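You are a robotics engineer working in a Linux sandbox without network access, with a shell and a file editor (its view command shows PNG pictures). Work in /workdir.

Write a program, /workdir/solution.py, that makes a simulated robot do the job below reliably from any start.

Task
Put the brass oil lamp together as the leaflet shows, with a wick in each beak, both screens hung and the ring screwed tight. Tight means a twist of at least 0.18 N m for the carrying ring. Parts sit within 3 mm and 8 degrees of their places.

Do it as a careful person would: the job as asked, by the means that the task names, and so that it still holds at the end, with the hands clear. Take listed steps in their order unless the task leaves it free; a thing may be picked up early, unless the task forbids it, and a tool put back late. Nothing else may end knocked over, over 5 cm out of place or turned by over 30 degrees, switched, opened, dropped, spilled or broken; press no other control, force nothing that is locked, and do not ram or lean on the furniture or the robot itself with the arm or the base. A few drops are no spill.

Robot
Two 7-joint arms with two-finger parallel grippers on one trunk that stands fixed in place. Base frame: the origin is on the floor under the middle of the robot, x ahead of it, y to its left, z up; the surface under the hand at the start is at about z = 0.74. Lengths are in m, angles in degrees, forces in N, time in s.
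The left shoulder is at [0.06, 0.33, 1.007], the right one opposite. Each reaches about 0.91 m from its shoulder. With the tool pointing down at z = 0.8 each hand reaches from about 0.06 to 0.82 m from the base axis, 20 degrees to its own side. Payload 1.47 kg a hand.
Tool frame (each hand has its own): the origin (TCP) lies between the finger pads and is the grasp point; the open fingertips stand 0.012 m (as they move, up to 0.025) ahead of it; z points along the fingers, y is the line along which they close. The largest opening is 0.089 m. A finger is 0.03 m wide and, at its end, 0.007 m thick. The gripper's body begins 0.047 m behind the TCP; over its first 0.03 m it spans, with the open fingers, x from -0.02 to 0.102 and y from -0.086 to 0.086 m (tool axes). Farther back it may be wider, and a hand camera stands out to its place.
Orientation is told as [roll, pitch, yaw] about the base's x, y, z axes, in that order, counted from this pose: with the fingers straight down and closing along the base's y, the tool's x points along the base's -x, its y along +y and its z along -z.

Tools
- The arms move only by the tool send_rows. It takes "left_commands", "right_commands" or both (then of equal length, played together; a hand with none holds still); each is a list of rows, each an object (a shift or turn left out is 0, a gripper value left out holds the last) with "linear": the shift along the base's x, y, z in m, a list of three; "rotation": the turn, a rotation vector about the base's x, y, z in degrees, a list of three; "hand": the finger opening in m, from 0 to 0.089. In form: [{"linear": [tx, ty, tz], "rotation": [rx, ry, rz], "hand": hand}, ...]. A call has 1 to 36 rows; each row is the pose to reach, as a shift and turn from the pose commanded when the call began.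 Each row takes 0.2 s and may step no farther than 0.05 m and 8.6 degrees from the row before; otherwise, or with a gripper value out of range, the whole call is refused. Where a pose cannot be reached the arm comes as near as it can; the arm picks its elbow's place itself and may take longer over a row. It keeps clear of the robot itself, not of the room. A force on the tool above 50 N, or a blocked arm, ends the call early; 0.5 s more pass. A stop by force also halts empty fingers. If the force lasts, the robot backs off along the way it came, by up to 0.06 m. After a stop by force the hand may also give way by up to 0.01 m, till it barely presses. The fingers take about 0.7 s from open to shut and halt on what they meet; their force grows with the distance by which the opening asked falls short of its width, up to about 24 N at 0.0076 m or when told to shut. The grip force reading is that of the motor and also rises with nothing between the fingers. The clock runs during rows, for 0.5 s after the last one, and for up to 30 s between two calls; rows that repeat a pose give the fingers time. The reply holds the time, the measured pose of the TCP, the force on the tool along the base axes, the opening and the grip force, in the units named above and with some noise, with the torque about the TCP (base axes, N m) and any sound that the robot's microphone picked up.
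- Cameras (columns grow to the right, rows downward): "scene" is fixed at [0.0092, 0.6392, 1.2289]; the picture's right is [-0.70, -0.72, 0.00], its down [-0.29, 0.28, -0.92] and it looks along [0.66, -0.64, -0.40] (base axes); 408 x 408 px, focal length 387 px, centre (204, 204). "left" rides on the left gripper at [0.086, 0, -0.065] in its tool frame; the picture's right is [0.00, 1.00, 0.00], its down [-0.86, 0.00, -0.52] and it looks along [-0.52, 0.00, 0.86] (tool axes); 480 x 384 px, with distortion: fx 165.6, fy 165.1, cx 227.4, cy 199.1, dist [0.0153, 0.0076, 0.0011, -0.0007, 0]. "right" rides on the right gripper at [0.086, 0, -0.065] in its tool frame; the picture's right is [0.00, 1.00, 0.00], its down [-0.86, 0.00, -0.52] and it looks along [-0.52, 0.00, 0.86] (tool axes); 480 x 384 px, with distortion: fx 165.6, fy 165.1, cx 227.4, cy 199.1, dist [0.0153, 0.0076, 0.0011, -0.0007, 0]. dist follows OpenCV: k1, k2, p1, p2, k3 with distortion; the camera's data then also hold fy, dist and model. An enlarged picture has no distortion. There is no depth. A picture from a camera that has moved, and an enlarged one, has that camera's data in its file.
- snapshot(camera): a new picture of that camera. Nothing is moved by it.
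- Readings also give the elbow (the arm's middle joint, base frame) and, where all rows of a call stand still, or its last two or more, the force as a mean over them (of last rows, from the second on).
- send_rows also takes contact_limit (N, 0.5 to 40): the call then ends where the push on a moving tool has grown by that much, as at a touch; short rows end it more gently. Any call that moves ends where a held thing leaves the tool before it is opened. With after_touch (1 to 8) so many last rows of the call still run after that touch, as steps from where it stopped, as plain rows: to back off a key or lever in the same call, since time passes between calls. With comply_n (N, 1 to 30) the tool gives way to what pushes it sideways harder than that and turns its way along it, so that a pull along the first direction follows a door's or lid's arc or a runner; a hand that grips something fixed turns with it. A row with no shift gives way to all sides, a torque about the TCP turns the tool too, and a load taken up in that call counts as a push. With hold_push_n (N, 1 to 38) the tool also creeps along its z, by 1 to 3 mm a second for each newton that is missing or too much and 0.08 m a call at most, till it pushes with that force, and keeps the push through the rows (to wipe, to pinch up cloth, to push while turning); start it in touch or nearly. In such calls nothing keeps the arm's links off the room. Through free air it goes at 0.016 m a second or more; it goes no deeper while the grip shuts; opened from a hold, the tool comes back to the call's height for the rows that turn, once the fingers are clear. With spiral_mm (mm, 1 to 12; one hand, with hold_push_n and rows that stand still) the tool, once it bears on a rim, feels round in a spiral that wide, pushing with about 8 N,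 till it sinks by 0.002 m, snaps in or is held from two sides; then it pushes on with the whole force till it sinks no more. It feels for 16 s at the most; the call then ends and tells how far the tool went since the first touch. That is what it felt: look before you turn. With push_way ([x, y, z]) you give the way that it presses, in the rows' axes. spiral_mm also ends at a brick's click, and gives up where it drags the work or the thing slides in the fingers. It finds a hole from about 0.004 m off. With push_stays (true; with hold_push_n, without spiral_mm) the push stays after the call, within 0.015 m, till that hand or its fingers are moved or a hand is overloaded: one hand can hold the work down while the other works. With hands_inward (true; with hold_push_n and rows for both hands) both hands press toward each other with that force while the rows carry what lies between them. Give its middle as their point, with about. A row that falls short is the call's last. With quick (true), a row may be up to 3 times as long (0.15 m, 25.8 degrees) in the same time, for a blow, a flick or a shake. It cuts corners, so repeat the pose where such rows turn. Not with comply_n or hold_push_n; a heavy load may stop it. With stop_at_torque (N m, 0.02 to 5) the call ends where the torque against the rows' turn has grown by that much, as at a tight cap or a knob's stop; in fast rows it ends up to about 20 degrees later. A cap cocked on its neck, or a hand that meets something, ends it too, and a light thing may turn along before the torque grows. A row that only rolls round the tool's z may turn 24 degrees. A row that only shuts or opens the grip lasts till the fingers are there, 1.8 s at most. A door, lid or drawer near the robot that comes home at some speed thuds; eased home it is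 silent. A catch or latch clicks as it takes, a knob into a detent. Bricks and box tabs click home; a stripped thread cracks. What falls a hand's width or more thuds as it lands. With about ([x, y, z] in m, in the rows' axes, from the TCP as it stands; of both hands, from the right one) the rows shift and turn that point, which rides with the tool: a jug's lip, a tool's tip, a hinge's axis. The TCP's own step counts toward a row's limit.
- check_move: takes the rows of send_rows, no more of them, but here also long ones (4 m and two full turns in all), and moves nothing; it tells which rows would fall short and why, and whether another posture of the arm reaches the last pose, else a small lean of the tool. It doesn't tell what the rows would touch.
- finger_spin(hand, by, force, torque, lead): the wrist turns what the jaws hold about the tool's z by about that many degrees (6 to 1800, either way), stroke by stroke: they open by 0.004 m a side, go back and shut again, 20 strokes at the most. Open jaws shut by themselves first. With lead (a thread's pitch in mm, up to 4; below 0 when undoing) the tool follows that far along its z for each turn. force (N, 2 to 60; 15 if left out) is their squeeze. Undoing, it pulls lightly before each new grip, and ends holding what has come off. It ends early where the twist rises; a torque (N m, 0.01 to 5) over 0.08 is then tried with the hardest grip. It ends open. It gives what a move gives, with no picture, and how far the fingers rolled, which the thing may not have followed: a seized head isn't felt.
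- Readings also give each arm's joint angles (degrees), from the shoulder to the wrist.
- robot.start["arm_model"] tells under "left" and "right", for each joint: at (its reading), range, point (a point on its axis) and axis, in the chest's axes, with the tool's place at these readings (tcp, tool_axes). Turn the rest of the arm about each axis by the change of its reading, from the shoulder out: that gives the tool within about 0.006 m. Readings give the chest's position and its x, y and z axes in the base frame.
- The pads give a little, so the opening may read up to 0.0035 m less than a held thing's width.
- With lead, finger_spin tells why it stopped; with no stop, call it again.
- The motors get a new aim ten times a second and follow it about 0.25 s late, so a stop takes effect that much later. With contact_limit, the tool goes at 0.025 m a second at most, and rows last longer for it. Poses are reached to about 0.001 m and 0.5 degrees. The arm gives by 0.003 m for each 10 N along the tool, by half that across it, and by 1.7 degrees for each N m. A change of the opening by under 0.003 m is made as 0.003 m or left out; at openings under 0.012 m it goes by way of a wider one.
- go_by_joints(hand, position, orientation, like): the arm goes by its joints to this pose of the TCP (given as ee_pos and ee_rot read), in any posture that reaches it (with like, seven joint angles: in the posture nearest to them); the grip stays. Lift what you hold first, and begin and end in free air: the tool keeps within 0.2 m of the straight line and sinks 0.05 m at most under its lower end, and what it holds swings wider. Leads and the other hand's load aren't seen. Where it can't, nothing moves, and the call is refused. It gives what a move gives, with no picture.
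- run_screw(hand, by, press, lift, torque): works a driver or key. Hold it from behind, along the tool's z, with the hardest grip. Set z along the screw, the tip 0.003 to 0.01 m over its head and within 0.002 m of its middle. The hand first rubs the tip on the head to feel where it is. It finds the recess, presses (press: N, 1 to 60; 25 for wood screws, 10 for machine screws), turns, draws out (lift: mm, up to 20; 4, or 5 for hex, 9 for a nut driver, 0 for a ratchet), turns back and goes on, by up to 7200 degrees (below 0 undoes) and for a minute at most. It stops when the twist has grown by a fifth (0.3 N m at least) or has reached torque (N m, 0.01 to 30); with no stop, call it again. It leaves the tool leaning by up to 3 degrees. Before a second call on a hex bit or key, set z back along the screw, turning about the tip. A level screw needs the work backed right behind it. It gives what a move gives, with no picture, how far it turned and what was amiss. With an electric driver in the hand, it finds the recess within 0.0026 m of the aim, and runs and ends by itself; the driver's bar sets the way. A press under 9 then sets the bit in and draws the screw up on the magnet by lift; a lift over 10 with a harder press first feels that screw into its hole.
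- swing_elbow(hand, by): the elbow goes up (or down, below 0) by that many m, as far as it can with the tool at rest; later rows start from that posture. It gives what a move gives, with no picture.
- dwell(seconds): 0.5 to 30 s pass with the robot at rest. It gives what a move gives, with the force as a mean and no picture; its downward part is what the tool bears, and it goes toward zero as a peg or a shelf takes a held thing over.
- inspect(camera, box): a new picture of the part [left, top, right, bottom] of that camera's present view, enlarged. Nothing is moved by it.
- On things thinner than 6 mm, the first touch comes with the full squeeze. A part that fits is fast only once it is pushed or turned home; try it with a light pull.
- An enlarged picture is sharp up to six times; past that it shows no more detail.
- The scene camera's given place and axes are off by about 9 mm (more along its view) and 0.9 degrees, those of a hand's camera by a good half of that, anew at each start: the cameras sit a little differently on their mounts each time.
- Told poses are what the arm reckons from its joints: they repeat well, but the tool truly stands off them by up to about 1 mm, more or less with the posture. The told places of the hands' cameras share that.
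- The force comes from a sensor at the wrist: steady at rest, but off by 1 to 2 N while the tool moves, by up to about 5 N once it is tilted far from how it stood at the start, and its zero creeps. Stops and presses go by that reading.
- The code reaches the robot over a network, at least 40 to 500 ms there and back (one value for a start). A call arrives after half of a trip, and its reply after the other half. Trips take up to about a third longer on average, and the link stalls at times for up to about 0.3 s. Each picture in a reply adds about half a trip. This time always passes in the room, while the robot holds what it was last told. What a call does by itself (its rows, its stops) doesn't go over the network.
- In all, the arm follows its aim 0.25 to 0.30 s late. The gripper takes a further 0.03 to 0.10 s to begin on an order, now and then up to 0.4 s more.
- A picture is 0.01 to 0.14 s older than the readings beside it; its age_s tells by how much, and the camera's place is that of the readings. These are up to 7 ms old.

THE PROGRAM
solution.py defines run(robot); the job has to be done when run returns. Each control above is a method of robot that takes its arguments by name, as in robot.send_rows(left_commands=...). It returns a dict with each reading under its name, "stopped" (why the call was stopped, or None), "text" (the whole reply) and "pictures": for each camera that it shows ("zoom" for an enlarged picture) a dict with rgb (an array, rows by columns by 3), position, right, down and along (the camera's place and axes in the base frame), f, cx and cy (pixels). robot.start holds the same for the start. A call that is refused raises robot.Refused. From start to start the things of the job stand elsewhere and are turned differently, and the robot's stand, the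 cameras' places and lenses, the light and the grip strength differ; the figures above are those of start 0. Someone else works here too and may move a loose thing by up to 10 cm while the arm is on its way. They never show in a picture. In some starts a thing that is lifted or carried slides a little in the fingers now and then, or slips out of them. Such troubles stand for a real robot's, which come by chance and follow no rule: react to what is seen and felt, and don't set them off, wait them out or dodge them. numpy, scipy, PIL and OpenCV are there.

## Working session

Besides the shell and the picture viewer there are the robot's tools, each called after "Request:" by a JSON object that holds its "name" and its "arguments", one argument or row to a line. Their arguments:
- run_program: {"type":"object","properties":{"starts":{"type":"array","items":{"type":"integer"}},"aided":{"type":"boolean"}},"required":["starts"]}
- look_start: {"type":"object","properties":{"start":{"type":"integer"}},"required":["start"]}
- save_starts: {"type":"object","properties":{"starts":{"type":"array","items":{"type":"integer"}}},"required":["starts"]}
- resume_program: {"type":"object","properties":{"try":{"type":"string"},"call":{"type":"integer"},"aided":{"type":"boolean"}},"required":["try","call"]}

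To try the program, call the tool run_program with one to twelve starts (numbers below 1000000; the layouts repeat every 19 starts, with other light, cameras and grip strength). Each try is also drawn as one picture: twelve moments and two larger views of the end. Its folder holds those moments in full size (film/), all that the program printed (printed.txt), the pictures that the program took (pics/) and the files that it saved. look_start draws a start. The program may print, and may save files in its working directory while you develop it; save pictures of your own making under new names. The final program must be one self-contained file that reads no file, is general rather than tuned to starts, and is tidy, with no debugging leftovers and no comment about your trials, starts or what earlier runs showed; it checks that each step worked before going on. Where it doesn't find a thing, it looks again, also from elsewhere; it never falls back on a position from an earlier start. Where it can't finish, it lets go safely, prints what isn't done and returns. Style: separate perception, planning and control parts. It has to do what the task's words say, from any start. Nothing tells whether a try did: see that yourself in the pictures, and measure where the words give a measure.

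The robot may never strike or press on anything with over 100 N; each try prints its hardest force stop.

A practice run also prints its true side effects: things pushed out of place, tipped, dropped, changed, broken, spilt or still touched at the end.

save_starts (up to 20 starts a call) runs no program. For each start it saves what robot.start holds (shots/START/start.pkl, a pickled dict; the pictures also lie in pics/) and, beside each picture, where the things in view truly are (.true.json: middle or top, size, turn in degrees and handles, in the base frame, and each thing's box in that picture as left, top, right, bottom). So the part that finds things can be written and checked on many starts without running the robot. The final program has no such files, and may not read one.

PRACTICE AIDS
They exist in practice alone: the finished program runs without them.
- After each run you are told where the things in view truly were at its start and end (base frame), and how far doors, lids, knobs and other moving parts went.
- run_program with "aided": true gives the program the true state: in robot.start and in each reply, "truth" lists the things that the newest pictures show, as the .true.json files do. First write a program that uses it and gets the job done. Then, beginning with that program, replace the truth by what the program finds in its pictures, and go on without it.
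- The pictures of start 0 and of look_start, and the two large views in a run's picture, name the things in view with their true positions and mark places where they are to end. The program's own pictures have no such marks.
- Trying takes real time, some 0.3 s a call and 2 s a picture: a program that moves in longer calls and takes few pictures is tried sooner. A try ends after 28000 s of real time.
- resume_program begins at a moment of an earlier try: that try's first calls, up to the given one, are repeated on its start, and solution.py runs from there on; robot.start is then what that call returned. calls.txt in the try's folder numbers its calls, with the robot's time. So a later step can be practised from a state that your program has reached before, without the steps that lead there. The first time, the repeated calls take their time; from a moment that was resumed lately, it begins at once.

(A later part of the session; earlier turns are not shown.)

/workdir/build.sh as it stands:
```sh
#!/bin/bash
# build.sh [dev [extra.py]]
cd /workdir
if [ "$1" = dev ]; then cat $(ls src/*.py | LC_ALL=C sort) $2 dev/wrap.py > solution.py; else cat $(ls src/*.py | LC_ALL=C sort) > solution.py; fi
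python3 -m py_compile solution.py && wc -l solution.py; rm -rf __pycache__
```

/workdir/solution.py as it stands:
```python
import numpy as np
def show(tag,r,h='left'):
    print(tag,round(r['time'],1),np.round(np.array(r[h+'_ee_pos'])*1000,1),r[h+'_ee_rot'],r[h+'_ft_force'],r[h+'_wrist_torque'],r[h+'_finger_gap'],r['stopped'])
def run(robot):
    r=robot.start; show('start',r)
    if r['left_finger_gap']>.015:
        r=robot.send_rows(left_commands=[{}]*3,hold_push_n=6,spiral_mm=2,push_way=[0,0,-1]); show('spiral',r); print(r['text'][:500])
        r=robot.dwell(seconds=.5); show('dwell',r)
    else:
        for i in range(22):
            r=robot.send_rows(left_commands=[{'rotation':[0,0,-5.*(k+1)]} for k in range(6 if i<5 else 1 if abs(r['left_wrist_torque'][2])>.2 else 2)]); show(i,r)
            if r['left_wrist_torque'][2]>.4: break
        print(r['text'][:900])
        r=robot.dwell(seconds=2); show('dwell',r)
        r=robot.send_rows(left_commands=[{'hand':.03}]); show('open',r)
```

```bash
cd /workdir && cat src/c_vision.py
```

```text
# ======================================================================================
# Perception: pictures, outlines and pose fitting
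# ======================================================================================

FREE = np.array([1, 1, 1, 3, 3, 3.0])
UPRIGHT = np.array([1, 1, 0.05 * MM, 0.03 * DEG, 0.03 * DEG, 3])
MOUNT_PLAY = np.array([6 * MM, 6 * MM, 10 * MM] + [0.8 * DEG] * 3)
ARM_PLAY = np.array([1.5 * MM] * 3 + [0.15 * DEG] * 3)


@dataclass(eq=False)
class Thing:
    """A shape at a pose. `give` says how far a fit may take it: three shifts and three turns, along `axes`.

    It is not `certain` while it is being handled; `rest` is then the pose in which it lay.
    """
    shape: Shape
    frame: np.ndarray
    give: np.ndarray = field(default_factory=FREE.copy)
    axes: np.ndarray = field(default_factory=lambda: np.eye(3))
    support: float = 0.0
    seen: int = 0
    certain: bool = True
    rest: np.ndarray = None

    @property
    def middle(self):
        return carry(self.frame, self.shape.middle)

    @property
    def cloud(self):
        return np.c_[carry(self.frame, self.shape.cloud[:, :3]), self.shape.cloud[:, 3]]


@dataclass(eq=False)
class Camera:
    """A hand's camera: where the robot says it rides, what fits add to that, and the table's colour in it."""
    told: np.ndarray
    lens: tuple
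    size: np.ndarray
    correction: np.ndarray = field(default_factory=pose)
    play: np.ndarray = field(default_factory=MOUNT_PLAY.copy)
    table_colour: np.ndarray = None

    @classmethod
    def of(cls, picture, tool):
        return cls(inverse(tool) @ picture_pose(picture), (picture["f"], picture["cx"], picture["cy"]),
                   np.array(picture["rgb"].shape[1::-1]))

    def window(self, tool, points):
        """The part of the camera's field, of the same format, that shows the points from this tool pose."""
        local = carry(inverse(tool @ self.told @ self.correction), points)
        pixels = np.clip(self.lens[0] * local[:, :2] / np.maximum(local[:, 2:], 0.01) + self.lens[1:], 0, self.size)
        low, high = pixels.min(axis=0), pixels.max(axis=0)
        size = self.size / 96 * np.clip(np.ceil(96 * np.max((high - low) / self.size)), 16, 96)
        corner = np.clip((low + high - size) // 2, 0, self.size - size)
        return np.r_[corner, corner + size]


def picture_pose(picture):
    axes = np.array([picture["right"], picture["down"], picture["along"]], float).T
    return pose(picture["position"], Rotation.from_matrix(axes).as_matrix())


def ramp(values, low, high):
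    return np.clip((values - low) / (high - low), 0, 1)


class View:
    """Enlarged pictures from one place of a hand's camera, joined. `blinds` are the hands, as boxes."""

    def __init__(self, pictures, camera, blinds):
        self.camera, self.blinds = camera, blinds
        self.told, self.f = picture_pose(pictures[0]), pictures[0]["f"]
        centres = np.array([(picture["cx"], picture["cy"]) for picture in pictures]) - 0.5
        self.centre = centres.max(axis=0)
        self.size = (self.centre - centres.min(axis=0) + pictures[0]["rgb"].shape[1::-1]).astype(int)
        self.rgb = np.zeros((*self.size[::-1], 3), np.uint8)
        for picture, centre in zip(pictures, centres):
            shift = np.c_[np.eye(2), self.centre - centre]
            cv2.warpAffine(picture["rgb"], shift, self.size.tolist(), self.rgb, borderMode=cv2.BORDER_TRANSPARENT)

    @property
    def frame(self):
        return self.told @ self.camera.correction

    def loosen(self):
        """Gives the view a camera of its own, which a fit may shift by what the two arms disagree."""
        self.told, self.camera = self.frame, replace(self.camera, correction=np.eye(4), play=ARM_PLAY)
        return self.camera

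    def project(self, points):
        """Pixels and depths of points."""
        local = carry(inverse(self.frame), points)
        return self.f * local[..., :2] / np.maximum(local[..., 2:], 1e-3) + self.centre, local[..., 2]

    def meet(self, pixels, heights):
        """Where the rays through pixels reach these heights."""
        frame = self.frame
        rays = np.c_[(np.atleast_2d(pixels) - self.centre) / self.f, np.ones(len(np.atleast_2d(pixels)))] @ frame[:3, :3].T
        return frame[:3, 3] + rays * ((heights - frame[2, 3]) / np.minimum(rays[:, 2], -1e-3))[:, None]

    def holds(self, pixels, margin=0):
        return np.all((pixels >= margin) & (pixels <= self.size - 1 - margin), axis=-1)

    @cached_property
    def colours(self):
        """For each material: how much each pixel looks like it (0 to 1), and a channel that steps at its edges."""
        rgb = cv2.GaussianBlur(self.rgb.astype(np.float32), (0, 0), 0.7)
        red, green, blue = cv2.split(rgb / self.camera.table_colour.astype(np.float32))
        yellow, ruddy = (green - blue) / (green + 0.12), (red - green) / (green + 0.12)
        glint = np.maximum(ramp(rgb[..., 0], 240, 252) * ramp(rgb[..., 1], 228, 248), ramp(green, 1.38, 1.52))
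        wood = ramp(ruddy - 0.55 * yellow, 0.05, 0.13) * ramp(yellow, -0.08, -0.02)
        brass = np.maximum(ramp(yellow, 0.14, 0.34) * (1 - wood), glint)
        paper = ramp(-yellow, 0.03, 0.09) * ramp(yellow, -0.3, -0.22) * ramp(green, 0.3, 0.45)
        board = ramp(-abs(yellow - 0.02), -0.11, -0.06) * ramp(-abs(ruddy), -0.08, -0.04) * ramp(green, 0.3, 0.45)
        return {BRASS: (brass, np.maximum(green - blue + 0.35 * (green - red), 0.45 * glint)), WOOD: (wood, wood),
                PAPER: (paper, paper), BOARD: (board, board)}

    @cached_property
    def detail(self):
        """How sharply the colour changes at each pixel."""
        logs = np.log(cv2.GaussianBlur(self.rgb.astype(np.float32), (0, 0), 0.8) + 20)
        return np.minimum(cv2.morphologyEx(logs, cv2.MORPH_GRADIENT, np.ones((3, 3))).mean(axis=2), 0.25)

    def hulls(self, shape, frame):
        """The pixels of a shape's vertices, and for each piece in view the vertices on its outline."""
        pixels, depths = self.project(carry(frame, shape.vertices))
        low, high = np.minimum.reduceat(pixels, shape.ends[:-1]), np.maximum.reduceat(pixels, shape.ends[:-1])
        shown = np.all((high > 0) & (low < self.size), axis=1) & (np.minimum.reduceat(depths, shape.ends[:-1]) > 0.02)
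        flat = pixels.astype(np.float32)
        return pixels, {i: shape.ends[i] + cv2.convexHull(flat[shape.ends[i]:shape.ends[i + 1]], returnPoints=False)[:, 0]
                        for i in np.flatnonzero(shown)}

    def may_show(self, thing):
        pixel, depth = self.project(thing.middle)
        reach = thing.shape.radius
        return depth > -reach and (depth < 2 * reach or self.holds(pixel, -2 * self.f * reach / depth))

    def cover(self, things):
        """The mask of the pixels that the things cover."""
        mask = np.zeros(self.size[::-1], np.uint8)
        for thing in things:
            if self.may_show(thing):
                paint(mask, *self.hulls(thing.shape, thing.frame))
        return mask

    def hidden(self, points, things=()):
        """Which points a hand or one of the wooden things hides."""
        poses, halves = merged([self.blinds] + [(thing.frame @ thing.shape.boxes[0], thing.shape.boxes[1] - MM) for thing in things])
        eye = self.frame[:3, 3]
        origins = np.einsum("bi,bij->bj", eye - poses[:, :3, 3], poses[:, :3, :3])
        rates = 1 / (np.einsum("ni,bij->nbj", points - eye, poses[:, :3, :3]) + 1e-12)
        near, far = (-halves - origins) * rates, (halves - origins) * rates
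        enter, leave = np.minimum(near, far).max(axis=2), np.maximum(near, far).min(axis=2)
        return np.any((enter < leave) & (enter < 1) & (enter > 0), axis=1)


def paint(mask, pixels, hulls):
    for hull in hulls.values():
        cv2.fillConvexPoly(mask, np.round(np.clip(pixels[hull], -2e4, 2e4) * 8).astype(np.int32), 1, shift=3)


def lookup(image, pixels, interpolation=cv2.INTER_LINEAR):
    pixels = np.asarray(pixels, np.float32)
    grid = pixels.reshape(len(pixels), -1, 2)
    found = cv2.remap(image, grid, None, interpolation, borderMode=cv2.BORDER_REPLICATE)
    return found.reshape(pixels.shape[:-1] + image.shape[2:])


@dataclass
class Edges:
    """Points of an outline: where they are, their pixels and outward directions, and what the picture says."""
    points: np.ndarray
    pixels: np.ndarray
    normals: np.ndarray
    between: np.ndarray
    offsets: np.ndarray = None
    weights: np.ndarray = None


def trace(thing, view, clutter, wooden, spacing=4.0):
    """The points of a thing's outline that should show against another colour, or None."""
    if not view.may_show(thing):
        return None
    pixels, hulls = view.hulls(thing.shape, thing.frame)
    own = [hull for i, hull in hulls.items() if i < len(thing.shape.pieces)]
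    if not own:
        return None
    a, b = np.concatenate(own), np.concatenate([np.roll(hull, -1) for hull in own])
    lengths = norm(pixels[b] - pixels[a])
    run = np.cumsum(lengths)
    stations = np.arange(spacing / 2, run[-1], spacing)
    k = np.searchsorted(run, stations)
    a, b, share = a[k], b[k], (1 - (run[k] - stations) / lengths[k])[:, None]
    vertices = carry(thing.frame, thing.shape.vertices)
    points = vertices[a] * (1 - share) + vertices[b] * share
    spots, normals = view.project(points)[0], unit(pixels[b] - pixels[a])[:, ::-1] * (1, -1)
    keep = np.flatnonzero(view.holds(spots, 5))
    if len(keep) == 0:
        return None
    mask = clutter.copy()
    paint(mask, pixels, hulls)
    probes = spots[keep, None] + normals[keep, None] * np.array([2.0, 4.0])[:, None]
    keep = keep[~lookup(mask, probes, cv2.INTER_NEAREST).any(axis=1)]
    if len(keep):
        keep = keep[~view.hidden(points[keep], wooden)]
    if len(keep) < 4:
        return None
    return Edges(points[keep], spots[keep], normals[keep], np.c_[a, b, share][keep])


def seek(edges, view, colour, reach):
    """Finds, along each outline point's normal, where the colour ends. `reach` is in pixels."""
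    likeness, channel = view.colours[colour]
    steps = np.arange(-np.ceil(reach) - 3, np.ceil(reach) + 4)
    across = edges.normals[:, ::-1] * (1, -1)
    line = edges.pixels[:, None] + edges.normals[:, None] * steps[:, None]
    likeness = sum(lookup(likeness, line + side * across[:, None]) for side in (-0.7, 0.7)) / 2
    channel = sum(lookup(channel, line + side * across[:, None]) for side in (-0.7, 0.7)) / 2
    contrast = (likeness[:, 1:-5] + likeness[:, 2:-4] - likeness[:, 4:-2] - likeness[:, 5:-1]) / 2
    best = np.argmax(contrast * (1 - 0.5 * (steps[3:-3] / (reach + 1)) ** 2), axis=1)
    rows = np.arange(len(best))
    window = best[:, None] + np.arange(6)
    slopes = np.maximum(-np.diff(channel, axis=1), 0)[rows[:, None], window] ** 2 + 1e-9
    edges.offsets = (slopes * (steps[window] + 0.5)).sum(axis=1) / slopes.sum(axis=1)
    edges.weights = ramp(contrast[rows, best], 0.15, 0.5)
    return edges


def leverage(edges, view):
    """Pixels along the normal that each outline point moves for each metre along x, y and z."""
    frame = view.frame
    local = carry(inverse(frame), edges.points)
    rates = np.c_[edges.normals, -np.sum(edges.normals * local[:, :2], axis=1) / local[:, 2]]
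    return (view.f * rates / local[:, 2:]) @ frame[:3, :3].T


def surroundings(thing, view, scene):
    """The mask of what is not to be mistaken for the thing in a view, and the wooden things that may hide it."""
    others = [other for other in scene if other is not thing and other.shape.colour != PAPER]
    near = [other for other in others if other.shape.colour == BRASS or thing.shape.colour != BRASS]
    return cv2.dilate(view.cover(near), np.ones((3, 3))), [other for other in others if other.shape.colour == WOOD]


def fit(things, views, scene, reaches=(6, 4, 2, 1.5, 1), cameras=()):
    """Moves the things (and the given cameras) until their outlines meet the edges in the views.

    `reaches` are the search widths in mm, one for each round. Afterwards each thing's `support` is
    the share of its outline that lies on an edge, and `seen` the number of points that count.
    """
    size = 6 * (len(things) + len(cameras))
    pairs = [(i, view, surroundings(thing, view, scene)) for i, thing in enumerate(things)
             for view in views if view.may_show(thing)]
    anchors = [thing.frame for thing in things]
    springs = [np.kron(np.eye(2), thing.axes) / thing.give for thing in things] + [np.diag(1 / c.play) for c in cameras]
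    stiffness = block_diag(*[spring @ spring.T for spring in springs])
    damping = np.diag(np.tile([1 / (5 * MM)] * 3 + [1 / (6 * DEG)] * 3, size // 6) ** 2)
    for reach in (*reaches, None):
        blocks, hits = [], np.zeros((len(things), 2))
        for i, view, around_it in pairs:
            edges = trace(things[i], view, *around_it)
            if edges is None:
                continue
            per_mm = view.f * MM / np.median(view.project(edges.points)[1])
            width = max((reach or 1) * per_mm, 2.5)
            seek(edges, view, things[i].shape.colour, width)
            hits[i] += np.sum(edges.weights * (abs(edges.offsets) < max(1.5, 0.7 * per_mm))), len(edges.weights)
            rates = leverage(edges, view)
            columns, rows = list(range(6 * i, 6 * i + 6)), [rates, np.cross(edges.points - things[i].middle, rates)]
            if view.camera in cameras:
                first = 6 * (len(things) + cameras.index(view.camera))
                turn, eye = view.frame[:3, :3], view.frame[:3, 3]
                columns += range(first, first + 6)
                rows += [-rates @ turn, -np.cross(edges.points - eye, rates) @ turn]
            blocks.append((columns, np.hstack(rows), edges, width, max(0.8, 0.25 * per_mm)))
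        if reach is None:
            break
        pulls = [np.r_[carry(a, t.shape.middle) - t.middle, turn_between(t.frame, a)] for t, a in zip(things, anchors)]
        pulls += [-np.r_[c.correction[:3, 3], turn_between(np.eye(4), c.correction)] for c in cameras]
        step = np.zeros(size)
        for narrowing in (0.7, 0.45, 0.3):
            normal, right = stiffness + damping, stiffness @ np.concatenate(pulls)
            for columns, rows, edges, width, noise in blocks:
                misses = (edges.offsets - rows @ step[columns]) / max(narrowing * width, noise)
                weighted = rows * (edges.weights / (1 + misses ** 2) ** 2 / (2 * noise) ** 2)[:, None]
                normal[np.ix_(columns, columns)] += weighted.T @ rows
                right[columns] += weighted.T @ edges.offsets
            step = np.linalg.solve(normal, right)
        step = step.reshape(-1, 6)
        for thing, move in zip(things, step):
            thing.frame = twist(move, thing.middle) @ thing.frame
        for camera, move in zip(cameras, step[len(things):]):
            camera.correction = camera.correction @ twist(move)
    for thing, (good, count) in zip(things, hits):
        thing.support, thing.seen = good / max(count, 1), int(count)
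```

```bash
cd /workdir && ./build.sh dev && cat dev/lg.sh dev/tplan.py
```

```text
2277 solution.py
#!/bin/bash
# lg.sh run_dir [from-pattern] [to-pattern] : key events of a log
sed -n "/${2:-FIRST_LOOK}/,/${3:-^END}/p" /workdir/runs/$1/log.txt | grep -v " zoom " | grep -E "^[A-Z]|contact_limit|STOP|>>|hold_push|Error|File" | sed -E 's/ +/ /g; s/\[ /[/g; s/STOP stopped in row ([0-9]+) \([a-z]+ hand\): the force on the tool changed.*/TOUCH \1/; s/contact_limit=/c/; s/ rows / /; s/-0\.([] ])/0\1/g; s/([0-9])\.([] ])/\1\2/g; s/ r\[0 0 0\]//g' | cut -c1-190
exec(open('/workdir/dev/lib.py').read())
class H:
    def __init__(s,st,n):
        s.name=n; s.side=1 if n=='left' else -1; s.chain=Chain(st['arm_model'][n],pose(st['chest position'])); s.opening=.089; s.load=None
        s.home=s.q=s.chain.postures([tool_pose([.3,s.side*.36,1.12],[0,0,180])])[0][0]
def world(s):
    d=pickle.load(open(f'dev/scene{s}.pkl','rb')); st=pickle.load(open(f'shots/{s}/start.pkl','rb'))
    w=World(Table(**d['table']),[H(st,n) for n in('left','right')],[Thing(NAMED[n],f) for n,f in d['things']]); w.lamp=w.loose(FOOT)
    for t in w.things:
        if t.shape is not LEAFLET: settle(t)
    for h in w.hands: h.camera=None; h.q=h.home=plan_home(w,h)
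    return w
def do(w,p,seat):
    part=p.target; shape=part.shape; h=p.hand; h.load=part; q=plan_place(h,w.free_space(h,w.lamp),shape,seat,p.grip); out=f'{h.name[0]}{GRIPS[shape].index(p.grip)}/{p.cost:.1f}'
    if not q or q.cost>PASSING:
        o=w.other(h); sp=w.free_space(o,w.lamp,[part]); on=[plan_place(o,sp,shape,seat,g) for g in GRIPS[shape]]
        m=plan_meeting(w,h,part,p.grip,on)
        if m: q=[x for x in on if x and x.grip is m[1].grip][0]; out+=f'>{GRIPS[shape].index(q.grip)}/{m[0].cost:.1f}'
    h.load=None
    if not q: return out+'/NOPLACE'
    if seat.host: part.frame=seat.frame; w.lamp.append(part)
    else: part.frame=q.way[-1]@inverse(q.grip.tool); settle(part)
    return out+f'/{q.cost:.1f}'
def sim(s,w=None):
    w=w or world(s); t0=time.time(); w.site,aside=choose_site(w); out=f'{s} site {w.site[:2]} aside {[a.shape.name for a in aside]}'
    for h in w.hands: h.q=h.home=plan_home(w,h)
    for a in aside: p=plan_aside(w,a); out+=' '+(do(w,*p) if p else 'NONE')
    if norm(w.site-w.lamp[0].frame[:3,3])>.002:
        p,lift=plan_shift(w); out+=f' shift {p and (p.hand.name[0],round(float(p.cost),1))} {lift:.3f}'; w.lamp[0].frame=pose(w.site)
    out+=' |'
    for _ in range(18):
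        shape=next_shape(w)
        if not shape: break
        parts=w.loose(shape); seats=free_seats(w,shape); p=plan_fetch(w,parts,seats); tag=shape.name.split()[-1][:3]
        if not p: p=plan_clearing(w,parts); tag+=f'!CLEAR({p and p[0].target.shape.name})'
        if not p: parts[0].frame=seats[0].frame; w.lamp.append(parts[0]); out+=f' {tag}:NONE'
        else: out+=f' {tag}:'+do(w,*p)
    print(out,f't={time.time()-t0:.0f}',flush=True)
if __name__=='__main__':
    for s in map(int,sys.argv[1:]): sim(s)
```

Request:
{"name": "run_program", "arguments": {
  "starts": [0,1,2,3],
  "aided": true
}}

```text
start 0: the program ran to its end; ended at 1388 s after 855 calls; force stops 0; side effects: none; picture: runs/018_start0/film.png
truly, at the start (base frame, m): lamp foot middle [0.744, -0.048, 0.844], turned -88.0 degrees; lamp baluster middle [0.87, 0.082, 0.759], turned 124.0 degrees; drip dish middle [0.667, 0.102, 0.75], turned -98.0 degrees; brass bead middle [0.64, -0.112, 0.75], turned 13.0 degrees; oil font middle [0.484, 0.035, 0.755], turned 56.0 degrees; wick holder middle [0.618, -0.514, 0.757], turned -165.0 degrees; wick holder middle [0.728, -0.139, 0.757], turned -88.0 degrees; wick holder middle [0.444, -0.466, 0.747], turned 17.0 degrees; wick holder middle [0.761, -0.381, 0.757], turned -130.0 degrees; domed cover middle [0.618, 0.414, 0.753], turned -74.0 degrees; screen arm middle [0.661, -0.472, 0.751], turned 175.0 degrees; lamp screen middle [0.555, -0.11, 0.746], turned 170.0 degrees; lamp screen middle [0.541, -0.205, 0.746], turned 154.0 degrees; carrying ring middle [0.601, -0.318, 0.748], turned 21.0 degrees; wick stand middle [0.46, -0.34, 0.753], turned -99.0 degrees; screen rest middle [0.687, -0.3, 0.772], turned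 -90.0 degrees
truly, at the end (base frame, m): lamp foot middle [0.47, 0.032, 0.844], turned -89.0 degrees; lamp baluster middle [0.47, 0.033, 0.799], turned -57.0 degrees; drip dish middle [0.469, 0.032, 0.828], turned -25.0 degrees; brass bead middle [0.47, 0.033, 0.848], turned 82.0 degrees; oil font middle [0.469, 0.033, 0.873], turned 130.0 degrees; wick holder middle [0.508, 0.064, 0.893], turned -114.0 degrees; wick holder middle [0.431, 0.001, 0.893], turned -64.0 degrees; wick holder middle [0.502, -0.006, 0.893], turned 146.0 degrees; wick holder middle [0.438, 0.071, 0.893], turned -15.0 degrees; domed cover middle [0.469, 0.032, 0.901], turned -114.0 degrees; screen arm middle [0.47, 0.032, 0.925], turned -45.0 degrees; lamp screen middle [0.48, 0.24, 0.746], turned -10.0 degrees; lamp screen middle [0.509, -0.152, 0.746], turned -150.0 degrees; carrying ring middle [0.601, -0.318, 0.748], turned 21.0 degrees; wick stand middle [0.46, -0.34, 0.753], turned -99.0 degrees
Trying again: the right hand did not get where it was sent.
Trying again: the left arm refused a move (it found no way there; nothing moved).
Trying again: the screen does not go into its seat.
Trying again: the screen does not go into its seat.
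Trying again: the screen does not go into its seat.
Trying again: the screen does not go into its seat.
Trying again: the screen does not go into its seat.
Trying again: the screen does not go into its seat.
Trying again: the screen does not go into its seat.
Giving up: the screen does not go into its seat.
Not done: screen not mounted, screen not mounted, carrying ring not mounted, ring not tight.

start 1: the program ran to its end; ended at 1363 s after 818 calls; force stops 0; side effects: none; picture: runs/018_start1/film.png
truly, at the start (base frame, m): lamp foot middle [0.65, -0.189, 0.844], turned -1.0 degrees; lamp baluster middle [0.516, 0.337, 0.759], turned 121.0 degrees; drip dish middle [0.621, 0.05, 0.75], turned -101.0 degrees; brass bead middle [0.446, 0.053, 0.75], turned 145.0 degrees; oil font middle [0.398, 0.169, 0.755], turned 93.0 degrees; wick holder middle [0.494, -0.036, 0.757], turned -113.0 degrees; wick holder middle [0.394, -0.286, 0.747], turned -128.0 degrees; wick holder middle [0.536, -0.586, 0.757], turned -89.0 degrees; wick holder middle [0.364, -0.258, 0.757], turned 177.0 degrees; domed cover middle [0.684, 0.181, 0.753], turned 94.0 degrees; screen arm middle [0.465, -0.184, 0.751], turned 98.0 degrees; lamp screen middle [0.676, -0.059, 0.746], turned 133.0 degrees; lamp screen middle [0.443, -0.27, 0.746], turned 113.0 degrees; carrying ring middle [0.593, -0.539, 0.748], turned -72.0 degrees; wick stand middle [0.372, -0.4, 0.753], turned -90.0 degrees; screen rest middle [0.557, -0.384, 0.772], turned -105.0 degrees
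truly, at the end (base frame, m): lamp foot middle [0.371, -0.001, 0.844], turned 6.0 degrees; lamp baluster middle [0.372, -0.001, 0.799], turned 81.0 degrees; drip dish middle [0.371, -0.001, 0.828], turned 84.0 degrees; brass bead middle [0.371, -0.001, 0.848], turned 9.0 degrees; oil font middle [0.371, -0.001, 0.873], turned 41.0 degrees; wick holder middle [0.338, 0.036, 0.893], turned -124.0 degrees; wick holder middle [0.409, 0.032, 0.893], turned -76.0 degrees; wick holder middle [0.333, -0.034, 0.893], turned -39.0 degrees; wick holder middle [0.404, -0.039, 0.893], turned -179.0 degrees; domed cover middle [0.371, -0.001, 0.901], turned 64.0 degrees; screen arm middle [0.372, -0.001, 0.925], turned 133.0 degrees; lamp screen middle [0.676, -0.059, 0.746], turned 133.0 degrees; lamp screen middle [0.496, -0.149, 0.746], turned -158.0 degrees; carrying ring middle [0.593, -0.539, 0.748], turned -72.0 degrees; wick stand middle [0.372, -0.4, 0.753], turned -90.0 degrees; screen rest middle [0.557, -0.384, 0.772], turned -105.0 degrees
Trying again: the wick holder does not go into its seat.
Trying again: the screen slipped out of the fingers.
Trying again: the screen does not go into its seat.
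Trying again: the screen does not go into its seat.
Trying again: the screen does not go into its seat.
Trying again: the screen does not go into its seat.
Trying again: the screen does not go into its seat.
Trying again: the screen slipped out of the fingers.
Trying again: the screen does not go into its seat.
Giving up: the screen does not go into its seat.
Not done: screen not mounted, screen not mounted, carrying ring not mounted, ring not tight.

start 2: the program ran to its end; ended at 1184 s after 727 calls; force stops 0; side effects: none; picture: runs/018_start2/film.png
truly, at the start (base frame, m): lamp foot middle [0.719, -0.074, 0.844], turned 151.0 degrees; lamp baluster middle [0.415, 0.134, 0.759], turned -92.0 degrees; drip dish middle [0.528, 0.037, 0.75], turned -13.0 degrees; brass bead middle [0.473, 0.254, 0.75], turned 94.0 degrees; oil font middle [0.568, 0.389, 0.755], turned -175.0 degrees; wick holder middle [0.621, -0.468, 0.757], turned 162.0 degrees; wick holder middle [0.589, -0.146, 0.757], turned -14.0 degrees; wick holder middle [0.472, -0.162, 0.757], turned 150.0 degrees; wick holder middle [0.367, -0.19, 0.757], turned -112.0 degrees; domed cover middle [0.744, 0.127, 0.753], turned -52.0 degrees; screen arm middle [0.544, -0.396, 0.751], turned 85.0 degrees; lamp screen middle [0.699, -0.38, 0.746], turned 168.0 degrees; lamp screen middle [0.392, -0.067, 0.746], turned -109.0 degrees; carrying ring middle [0.554, -0.248, 0.748], turned -169.0 degrees; wick stand middle [0.422, -0.3, 0.753], turned -90.0 degrees; screen rest middle [0.637, -0.25, 0.772], turned -90.0 degrees
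truly, at the end (base frame, m): lamp foot middle [0.505, 0.012, 0.844], turned -44.0 degrees; lamp baluster middle [0.505, 0.011, 0.799], turned -173.0 degrees; drip dish middle [0.505, 0.011, 0.828], turned -59.0 degrees; brass bead middle [0.505, 0.012, 0.848], turned 30.0 degrees; oil font middle [0.505, 0.011, 0.873], turned 128.0 degrees; wick holder middle [0.466, -0.02, 0.893], turned -146.0 degrees; wick holder middle [0.474, 0.05, 0.893], turned -2.0 degrees; wick holder middle [0.544, 0.042, 0.893], turned 170.0 degrees; wick holder middle [0.535, -0.028, 0.893], turned -90.0 degrees; domed cover middle [0.505, 0.012, 0.901], turned -84.0 degrees; screen arm middle [0.505, 0.012, 0.925], turned 127.0 degrees; lamp screen middle [0.552, -0.051, 0.916], turned -53.0 degrees; lamp screen middle [0.458, 0.074, 0.916], turned 127.0 degrees; carrying ring middle [0.505, 0.012, 0.965], turned -100.0 degrees; wick stand middle [0.422, -0.3, 0.753], turned -90.0 degrees
Trying again: the right hand did not get where it was sent.
Trying again: the right hand did not get where it was sent.
Trying again: the right hand did not get where it was sent.
Trying again: the wick holder does not go into its seat.
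Trying again: the right arm refused a move (it found no way there; nothing moved).
Trying again: the left arm refused a move (it found no way there; nothing moved).
The lamp is put together.

start 3: the program ran to its end; ended at 1038 s after 600 calls; force stops 0; side effects: none; picture: runs/018_start3/film.png
truly, at the start (base frame, m): lamp foot middle [0.676, -0.155, 0.844], turned -150.0 degrees; lamp baluster middle [0.368, 0.152, 0.759], turned -70.0 degrees; drip dish middle [0.537, 0.085, 0.75], turned -7.0 degrees; brass bead middle [0.436, 0.178, 0.75], turned -104.0 degrees; oil font middle [0.543, 0.296, 0.755], turned 56.0 degrees; wick holder middle [0.422, -0.558, 0.757], turned 164.0 degrees; wick holder middle [0.564, -0.569, 0.757], turned 17.0 degrees; wick holder middle [0.439, -0.248, 0.757], turned -2.0 degrees; wick holder middle [0.499, -0.495, 0.757], turned 59.0 degrees; domed cover middle [0.811, 0.121, 0.753], turned 39.0 degrees; screen arm middle [0.439, -0.191, 0.751], turned -4.0 degrees; lamp screen middle [0.494, -0.237, 0.746], turned -50.0 degrees; lamp screen middle [0.73, -0.381, 0.758], turned 85.0 degrees; carrying ring middle [0.573, -0.497, 0.748], turned -137.0 degrees; wick stand middle [0.422, -0.4, 0.753], turned -90.0 degrees; screen rest middle [0.637, -0.35, 0.772], turned -90.0 degrees
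truly, at the end (base frame, m): lamp foot middle [0.425, -0.026, 0.844], turned -152.0 degrees; lamp baluster middle [0.424, -0.026, 0.799], turned -140.0 degrees; drip dish middle [0.424, -0.026, 0.828], turned 77.0 degrees; brass bead middle [0.425, -0.026, 0.848], turned -140.0 degrees; oil font middle [0.425, -0.027, 0.873], turned 39.0 degrees; wick holder middle [0.393, 0.012, 0.893], turned -53.0 degrees; wick holder middle [0.457, -0.065, 0.893], turned 9.0 degrees; wick holder middle [0.387, -0.058, 0.893], turned 15.0 degrees; wick holder middle [0.464, 0.005, 0.893], turned 112.0 degrees; domed cover middle [0.425, -0.027, 0.901], turned 31.0 degrees; screen arm middle [0.425, -0.026, 0.925], turned -55.0 degrees; lamp screen middle [0.38, 0.038, 0.916], turned 125.0 degrees; lamp screen middle [0.469, -0.091, 0.916], turned -55.0 degrees; carrying ring middle [0.425, -0.026, 0.965], turned -110.0 degrees; wick stand middle [0.422, -0.4, 0.753], turned -90.0 degrees
Trying again: the wick holder slipped out of the fingers.
Trying again: the screen does not go into its seat.
Trying again: the screen does not go into its seat.
The lamp is put together.
```

```bash
cd /workdir && dev/lg.sh 018_start0 "MOUNT_NEXT screen$" | head -70
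```

```text
MOUNT_NEXT screen
PICK <right grip [4] cost 0.0 at [557.1 -110.8 769.1] z[-0.3 0.1 -1 ]> 
CONFIRM screen True d[0.3 -1.1 0 ] r[0 0 0.5]
 391 t688 r n=11 c4 P[557.5 -112.2 807.5] F[0.4 -0.2 -0.7] T[2 12 -3] g64.4 
CONFIRM screen True d[-0.4 0 0 ]
 393 t692 r n=12 c4 P[556.4 -111.4 769.8] F[0.7 0 -0.5] T[-1 13 -1] g64.4 
PUT_ON <right grip [] cost 0.2 at [534.2 -44 927 ] z[-0.5 0.6 -0.6]> 
LOCATE#92 screen d[-1.3 -0.4 0.4] r[0 0.1 0 ] s0.63/114 | foot [-0.2 0.3] | font -0.0 | arm 0.1 
LOCATE#93 screen d[0.4 0 -0.3] r[0 -0.1 0 ] s0.64/111 | foot [0.2 -0.3] | font -0.1 | arm -0.1 
 405 t710 r n=10 c4.5 P[533.6 -43.9 925 ] F[0.6 -0.4 1.9] T[7 15 5] g48.0 
LOCATE#94 screen d[-0.6 0.1 0.3] r[0 -0.1 0 ] s0.62/113 | foot [0.1 0.4] | font 0.0 | arm 0.0 
LOCATE#95 screen d[0.3 0.1 -0.5] r[0 -0.1 0 ] s0.64/110 | foot [-0.1 -0.1] | font -0.2 | arm -0.0 
 413 t720 r n=10 c4.5 P[534.4 -43.4 924.8] F[0.4 -0.3 1.5] T[9 15 4] g48.0 
LOCATE#96 screen d[-0.2 0 0.2] r[0 -0.1 0 ] s0.63/113 | foot [0.1 0 ] | font 0.1 | arm 0.3 
LOCATE#97 screen d[-0.1 -0.1 -0.3] r[0 -0.1 0 ] s0.69/112 | foot [-0.2 -0.2] | font -0.0 | arm -0.0 
 421 t730 r n=10 c4.5 P[534.8 -42.9 924.9] F[0.4 -0.1 0.9] T[8 12 4] g48.0 
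MISHAP in put_on the screen does not go into its seat
MISHAP in mount_next the screen does not go into its seat
UNLOAD right 
PUT_DOWN <right grip [] cost 0.0 at [633.4 -121.1 769.6] z[-0.3 -0.1 -1 ]> 
 425 t743 r n=23 c3 P[633.8 -121 770 ] F[0.8 0 -0.3] T[-2 12 -4] g48.0 TOUCH 23
CONFIRM screen True d[1.9 -0.4 0 ] r[0 0 0.2]
TAKE_STOCK 
STOCK missing []
MOUNT_NEXT screen
PICK <right grip [4] cost 0.0 at [634 -120.2 769.2] z[-0.3 -0.1 -1 ]> 
CONFIRM screen True d[0.2 -1.1 0 ] r[0 0 -1.2]
 463 t795 r n=12 c4 P[633.7 -121.8 808.1] F[0.7 -0.1 -0.4] T[1 13 -4] g64.0 
CONFIRM screen True d[0.2 -0.1 0 ]
 465 t799 r n=12 c4 P[634.4 -121.2 769.1] F[0.8 0 -0.5] T[-1 17 -4] g64.0 
PUT_ON <right grip [] cost 0.2 at [533.1 -42.2 926.9] z[-0.5 0.6 -0.6]> 
LOCATE#105 screen d[-0.8 -0.2 0.9] r[0 1.2 0 ] s0.78/115 | foot [0.7 -0.9] | font 0.3 | arm 0.4 
LOCATE#106 screen d[0.4 0.2 -0.3] r[0 0.6 0 ] s0.86/114 | foot [0 0] | font -0.0 | arm -0.1 
 476 t815 r n=10 c4.5 P[533.8 -42 926.2] F[0 -0.7 2.1] T[22 27 13] g48.0 
LOCATE#107 screen d[-1 0.1 0.1] s0.88/116 | foot [0.1 -0.4] | font 0.0 | arm 0.2 
LOCATE#108 screen d[0.6 -0.1 -0.4] r[0 -0.1 0 ] s0.88/112 | foot [0 0.2] | font -0.1 | arm -0.0 
 484 t825 r n=10 c4.5 P[533.6 -41.9 925.4] F[0.1 -1 2.7] T[19 22 7] g48.0 
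LOCATE#109 screen d[-0.1 0 -0.1] s0.88/113 | foot [0.1 0 ] | font 0.2 | arm 0.7 
LOCATE#110 screen d[-0.1 0.1 0.1] s0.88/112 | foot [0 0.2] | font -0.2 | arm -0.2 
 492 t835 r n=10 c4.5 P[534.8 -41.5 925.7] F[0.9 -0.5 0.4] T[7 17 5] g48.0 
MISHAP in put_on the screen does not go into its seat
MISHAP in mount_next the screen does not go into its seat
UNLOAD right 
PUT_DOWN <right grip [] cost 0.0 at [634.2 -122.5 769.5] z[-0.3 0 -0.9]> 
 496 t848 r n=23 c3 P[634.4 -122.5 769.1] F[1 0 -0.2] T[2 15 -2] g48.0 TOUCH 23
CONFIRM screen True d[1.2 -0.5 0 ]
TAKE_STOCK 
STOCK missing []
MOUNT_NEXT screen
PICK <right grip [4] cost 0.0 at [633.4 -121.3 769.2] z[-0.3 0.1 -1 ]> 
CONFIRM screen True d[0 -1.5 0 ] r[0 0 -1.4]
 534 t905 r n=12 c4 P[632.5 -122.4 805.7] F[0.6 -0.3 -0.7] T[4 14 -3] g64.0 
CONFIRM screen True d[0.3 0.2 0 ] r[0 0 -0.4]
 536 t909 r n=13 c4 P[633.8 -122.4 768.8] F[0.6 -0.4 -0.6] T[4 13 -4] g64.0 
PUT_ON <right grip [] cost 0.2 at [534.6 -40.7 926.8] z[-0.5 0.6 -0.6]> 
LOCATE#118 screen d[-0.3 0.2 0.6] r[0 1.1 0 ] s0.87/112 | foot [0.7 -1.2] | font 0.2 | arm 0.4 
LOCATE#119 screen d[-1 -0.3 0.1] r[0 0.6 0 ] s0.87/114 | foot [0 -0.1] | font -0.1 | arm 0.0 
 547 t925 r n=10 c4.5 P[535.5 -40.7 926.1] F[-0.8 -0.3 2.4] T[24 29 11] g48.0 
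LOCATE#120 screen d[0.1 0 0.6] r[0 0.1 0 ] s0.86/111 | foot [-0.3 0.2] | font 0.1 | arm 0.6 
LOCATE#121 screen d[0.8 -0.1 -0.1] r[0 -0.1 0 ] s0.86/114 | foot [0.1 -0.2] | font -0.2 | arm -0.2 
 555 t935 r n=10 c4.5 P[535.9 -40.4 925.9] F[0.6 -1.1 2.8] T[21 26 1] g48.0 
LOCATE#122 screen d[-0.4 -0.1 0.1] s0.86/112 | foot [-0.1 0.2] | font 0.1 | arm 0.3 
LOCATE#123 screen d[-0.1 -0.3 -0.5] s0.88/114 | foot [0.3 -0.2] | font -0.2 | arm -0.1 
 563 t945 r n=10 c4.5 P[536.2 -40.1 925.9] F[0.3 -1.3 2.3] T[19 24 6] g48.0 
MISHAP in put_on the screen does not go into its seat
MISHAP in mount_next the screen does not go into its seat
UNLOAD right 
PUT_DOWN <right grip [] cost 0.0 at [634.2 -123.5 769.7] z[-0.3 0.1 -0.9]> 
 567 t959 r n=23 c3 P[633.8 -124.1 769.3] F[0.9 -0.5 -0.3] T[9 14 -6] g48.0 TOUCH 23
CONFIRM screen True d[0.1 -0.7 0 ] r[0 0 0.2]
```

```bash
cd /workdir && dev/lg.sh 018_start2 "MOUNT_NEXT screen$" "MOUNT_NEXT carry" | grep -v CONFIRM | head -40;  dev/lg.sh 018_start3 "MOUNT_NEXT screen$" "MOUNT_NEXT carry" | grep -v CONFIRM | head -60; cat dev/ov.py
```

```text
MOUNT_NEXT screen
PICK <right grip [6] cost 0.1 at [391.6 -68.1 769.8] z[0 0 -1]> 
 504 t806 r n=11 c4 P[392.1 -68 808.1] F[0 0.5 0.2] T[-6 2 2] g64.4 
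 506 t809 r n=12 c4 P[391.8 -67 769.9] F[0.1 0.4 0.1] T[-5 4 3] g64.4 
PUT_ON <right grip [] cost 0.2 at [441.8 91.1 923 ] z[0.6 -0.7 -0.4]> 
LOCATE#126 screen d[0 0 0] s0.00/0 | foot [-0.2 -0.3] | font -0.0 | arm -0.0 
LOCATE#127 screen d[0 0 0] s0.00/0 | foot [0.5 0.1] | font -0.1 | arm -0.1 
 519 t830 r n=10 c4.5 P[442.4 91 920.8] F[0.8 1.1 3.1] T[-9 4 -17] g48.0 
LOCATE#128 screen d[0 0 0] s0.00/0 | foot [-0.2 0.3] | font 0.1 | arm 0.1 
LOCATE#129 screen d[0 0 0] s0.00/0 | foot [-0.1 -0.1] | font -0.1 | arm 0.0 
 527 t840 r n=10 c4.5 P[442.1 90.6 920.7] F[1.4 1.2 1.6] T[-8 4 -18] g48.0 TOUCH 10
LAMP#130 | foot [0 0] | font 0.0 | arm 0.4 
SEATED screen None d[-0.1 -0.1 -0.1] r[-0.1 -0.2 0.4] s0.46/8
MOUNT_NEXT screen
PICK <right grip [6] cost 0.9 at [698 -378.7 769.9] z[0 0 -1]> 
 535 t850 r n=11 c4 P[697.9 -377.6 809.3] F[0 0.4 0 ] T[-5 1 3] g63.6 
 537 t854 r n=13 c4 P[697.7 -378.8 769.8] F[0.1 0.3 0.1] T[-5 3 2] g63.6 
PUT_ON <right grip [] cost 0.2 at [567.5 -66.3 922.7] z[-0.6 0.7 -0.4]> 
SLID screen d[-3.9 -0.1 0.1] r[0.4 -5.3 0.7] sup 1.00/47
LOCATE#133 screen d[-4 0.5 -0.6] r[0.4 -5.3 0.7] s1.00/48 | foot [0.3 0.5] | font 0.1 | arm -1.1 
LOCATE#134 screen d[-0.1 0.3 0.1] s1.00/47 | foot [-0.1 0 ] | font -0.0 | arm -0.2 
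 548 t868 r n=10 c4.5 P[564.7 -67 932.3] F[0.9 -0.9 1.8] T[4 3 -7] g48.0 TOUCH 4
 549 t874 r n=2 hold_push_n=5 spiral_mm=2.5 push_way=[0, 0, -1] P[566.4 -68.8 919.3] F[0.3 -0.8 1.8] T[2 2 -8] g48.0 STOP stopped in row 2 (right hand): it sank and bears again, or is held f
LAMP#135 | foot [-0.1 0.2] | font 0.4 | arm -0.8 
SEATED screen True d[0.8 0.5 -1 ] r[0.5 1.3 4.7] s0.97/63
MOUNT_NEXT carrying ring
MOUNT_NEXT screen
PICK <right grip [4] cost 0.2 at [493 -234.3 769.2] z[0.2 -0.2 -1 ]> 
 325 t586 r n=11 c4 P[492.2 -234.6 807.6] F[1.2 0.9 -0.6] T[-16 16 -5] g64.0 
 327 t590 r n=12 c4 P[492.3 -234.4 768.4] F[0.9 1 -0.8] T[-18 11 -4] g64.0 
PUT_ON <right grip [] cost 0.2 at [361.6 48.4 926.6] z[0.5 -0.6 -0.6]> 
LOCATE#64 screen d[-0.1 0.2 1.7] r[0 -0.2 0 ] s0.49/63 | foot [0.4 -1.5] | font 0.1 | arm -0.4 
LOCATE#65 screen d[0.2 -0.3 -0.6] s0.54/63 | foot [0.1 0.3] | font 0.1 | arm 0.1 
 339 t610 r n=10 c4.5 P[361.8 48.1 924.4] F[1.2 0.5 2.3] T[-18 1 -8] g47.9 
LOCATE#66 screen d[-0.6 -0.3 0.7] r[0 -0.1 0 ] s0.54/68 | foot [0.1 0 ] | font -0.1 | arm -0.0 
LOCATE#67 screen d[0.7 0 -0.1] r[0 -0.1 0 ] s0.53/62 | foot [0.2 0.1] | font -0.0 | arm 0.0 
 347 t619 r n=10 c4.5 P[362.1 48.3 924.6] F[0.8 0.6 1.8] T[-20 -6 -7] g47.9 
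LOCATE#68 screen d[-0.6 -0.3 0.1] s0.50/64 | foot [0 -0.1] | font -0.0 | arm -0.0 
LOCATE#69 screen d[0.3 0.2 -0.6] s0.53/62 | foot [-0.3 0 ] | font 0.0 | arm -0.0 
 355 t628 r n=10 c4.5 P[361.8 47.7 924.6] F[0.9 0.7 1.9] T[-18 -1 -9] g47.9 
MISHAP in put_on the screen does not go into its seat
MISHAP in mount_next the screen does not go into its seat
UNLOAD right 
PUT_DOWN <right grip [] cost 0.0 at [502.7 -204.3 769.7] z[-0.3 0 -1 ]> 
 360 t642 r n=23 c3 P[502.3 -203.7 769 ] F[0.9 0.7 -0.2] T[-11 18 2] g47.9 TOUCH 23
TAKE_STOCK 
STOCK missing []
MOUNT_NEXT screen
PICK <right grip [4] cost 0.0 at [502.3 -202.8 769.2] z[-0.3 -0.1 -1 ]> 
 396 t697 r n=12 c4 P[503.1 -203.5 807.2] F[1 0.4 -0.3] T[-6 16 0] g64.0 
 398 t700 r n=12 c4 P[503.3 -203.5 768.9] F[0.7 0.7 -0.2] T[-10 11 1] g64.0 
PUT_ON <right grip [] cost 0.2 at [361 48.6 926.8] z[0.5 -0.6 -0.6]> 
LOCATE#77 screen d[-1.5 0.5 3.5] r[0 -0.2 0 ] s0.36/66 | foot [1.1 -0.8] | font -0.2 | arm 0.1 
LOCATE#78 screen d[0.3 0 0.4] r[0 -0.1 0 ] s0.44/63 | foot [0.3 -0.1] | font 0.0 | arm 0.0 
 410 t717 r n=10 c4.5 P[361.4 48.8 927.4] F[0.6 -0.1 2.7] T[-23 -6 -10] g47.9 
LOCATE#79 screen d[-0.4 0.1 1 ] r[0 -0.1 0 ] s0.40/67 | foot [-0.2 0.3] | font -0.0 | arm -0.4 
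LOCATE#80 screen d[0.4 0.1 -0.4] s0.48/63 | foot [0 -0.2] | font -0.0 | arm -0.0 
 418 t726 r n=10 c4.5 P[362.4 50 927.9] F[1.9 -1.8 2.7] T[-20 0 -18] g47.9 
LOCATE#81 screen d[-0.8 -0.1 0.3] r[0 -0.1 0 ] s0.42/69 | foot [-0.2 0.2] | font 0.0 | arm -0.4 
LOCATE#82 screen d[0.7 0 -0.6] s0.44/61 | foot [0.3 0 ] | font 0.0 | arm -0.0 
 426 t736 r n=10 c4.5 P[363 50.5 927.3] F[2.2 -1.6 2.5] T[-21 -6 -9] g47.9 
MISHAP in put_on the screen does not go into its seat
MISHAP in mount_next the screen does not go into its seat
UNLOAD right 
PUT_DOWN <right grip [] cost 0.0 at [504.5 -202.8 772.9] z[-0.3 0 -1 ]> 
 431 t750 r n=23 c3 P[503.9 -203.2 770.4] F[0.9 0.5 -0.5] T[-7 14 0] g47.9 
TAKE_STOCK 
STOCK missing []
MOUNT_NEXT screen
PICK <right grip [4] cost 0.0 at [502.1 -202.7 769.2] z[-0.3 -0.1 -1 ]> 
 467 t805 r n=11 c4 P[503 -202 807.7] F[1 0.5 0 ] T[-6 14 0] g64.0 
 469 t808 r n=12 c4 P[502.7 -203.6 768.9] F[0.8 0.5 -0.1] T[-6 13 1] g64.0 
PUT_ON <right grip [] cost 0.2 at [362.4 49.9 926.1] z[0.5 -0.6 -0.6]> 
LOCATE#90 screen d[-1.1 -0.3 1.6] r[0 -0.2 0 ] s0.54/67 | foot [1.3 -0.7] | font 0.3 | arm -0.3 
LOCATE#91 screen d[0.1 -0.2 -0.4] r[0 -0.1 0 ] s0.53/62 | foot [0 0.2] | font 0.2 | arm 0.0 
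 481 t826 r n=11 c4.5 P[363.4 49.6 925.4] F[1.1 0 1.4] T[-10 3 -3] g47.9 TOUCH 11
LAMP#92 | foot [-0.2 -0.1] | font 0.0 | arm -0.2 
SEATED screen True d[0.2 0.6 0.6] r[0.2 -2.1 0.1] s0.84/90
MOUNT_NEXT screen
PICK <right grip [10] cost 0.9 at [731.8 -363.9 773.7] z[-0.1 -0.7 -0.7]> 
 489 t841 r n=11 c4 P[731.1 -362.8 812 ] F[0.6 0.3 -0.1] T[-5 7 -3] g64.0 
 491 t844 r n=12 c4 P[732.2 -362.6 774.8] F[0.8 0.6 0.1] T[-5 8 -6] g64.0 
PUT_ON <right grip [] cost 0.2 at [489.6 -106.7 916.7] z[-0.6 0.8 0 ]> 
LOCATE#95 screen d[-5.8 0.1 0.9] s0.94/78 | foot [0.7 -0.2] | font -0.3 | arm -1.9 
LOCATE#96 screen d[-0.2 0.3 2 ] r[0 -0.1 0 ] s0.95/75 | foot [-0.8 0.7] | font 0.1 | arm -0.5 
 504 t861 r n=10 c4.5 P[487.9 -111.1 919.6] F[1.2 0.4 2.7] T[13 5 20] g47.9 
# ov.py run idx... : overlays of logged fits
exec(open('/workdir/dev/lib.py').read())
d,view,_=load_run(sys.argv[1]); ims=[]
for k in map(int,sys.argv[2:]):
    r=d['log'][k]
    th=as_things(r.get('after') if r['kind']=='locate' else r['scene']); p=th[r['part']]; p.frame=r['held'] if r['kind']=='locate' else r['after']
    for i,n in enumerate(r['views'][:2]):
        v=view(n); v.colours
        if r['kind']=='locate': v.told=r['corr'][i]; v.camera.correction=np.eye(4)
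        im=overlay(v,[p],th,flip=False)
        if r['kind']=='locate' and r['lamp']:
            L=Thing(joined('l',[(th[j].shape,th[j].frame) for j in r['lamp']]),np.eye(4)); v.rgb,keep=im,v.rgb; im=overlay(v,[L],[t for j,t in enumerate(th) if j not in r['lamp']],flip=False)
        ims.append(im[::-1,::-1])
sheet(ims,int(os.environ.get('C',4)))
```

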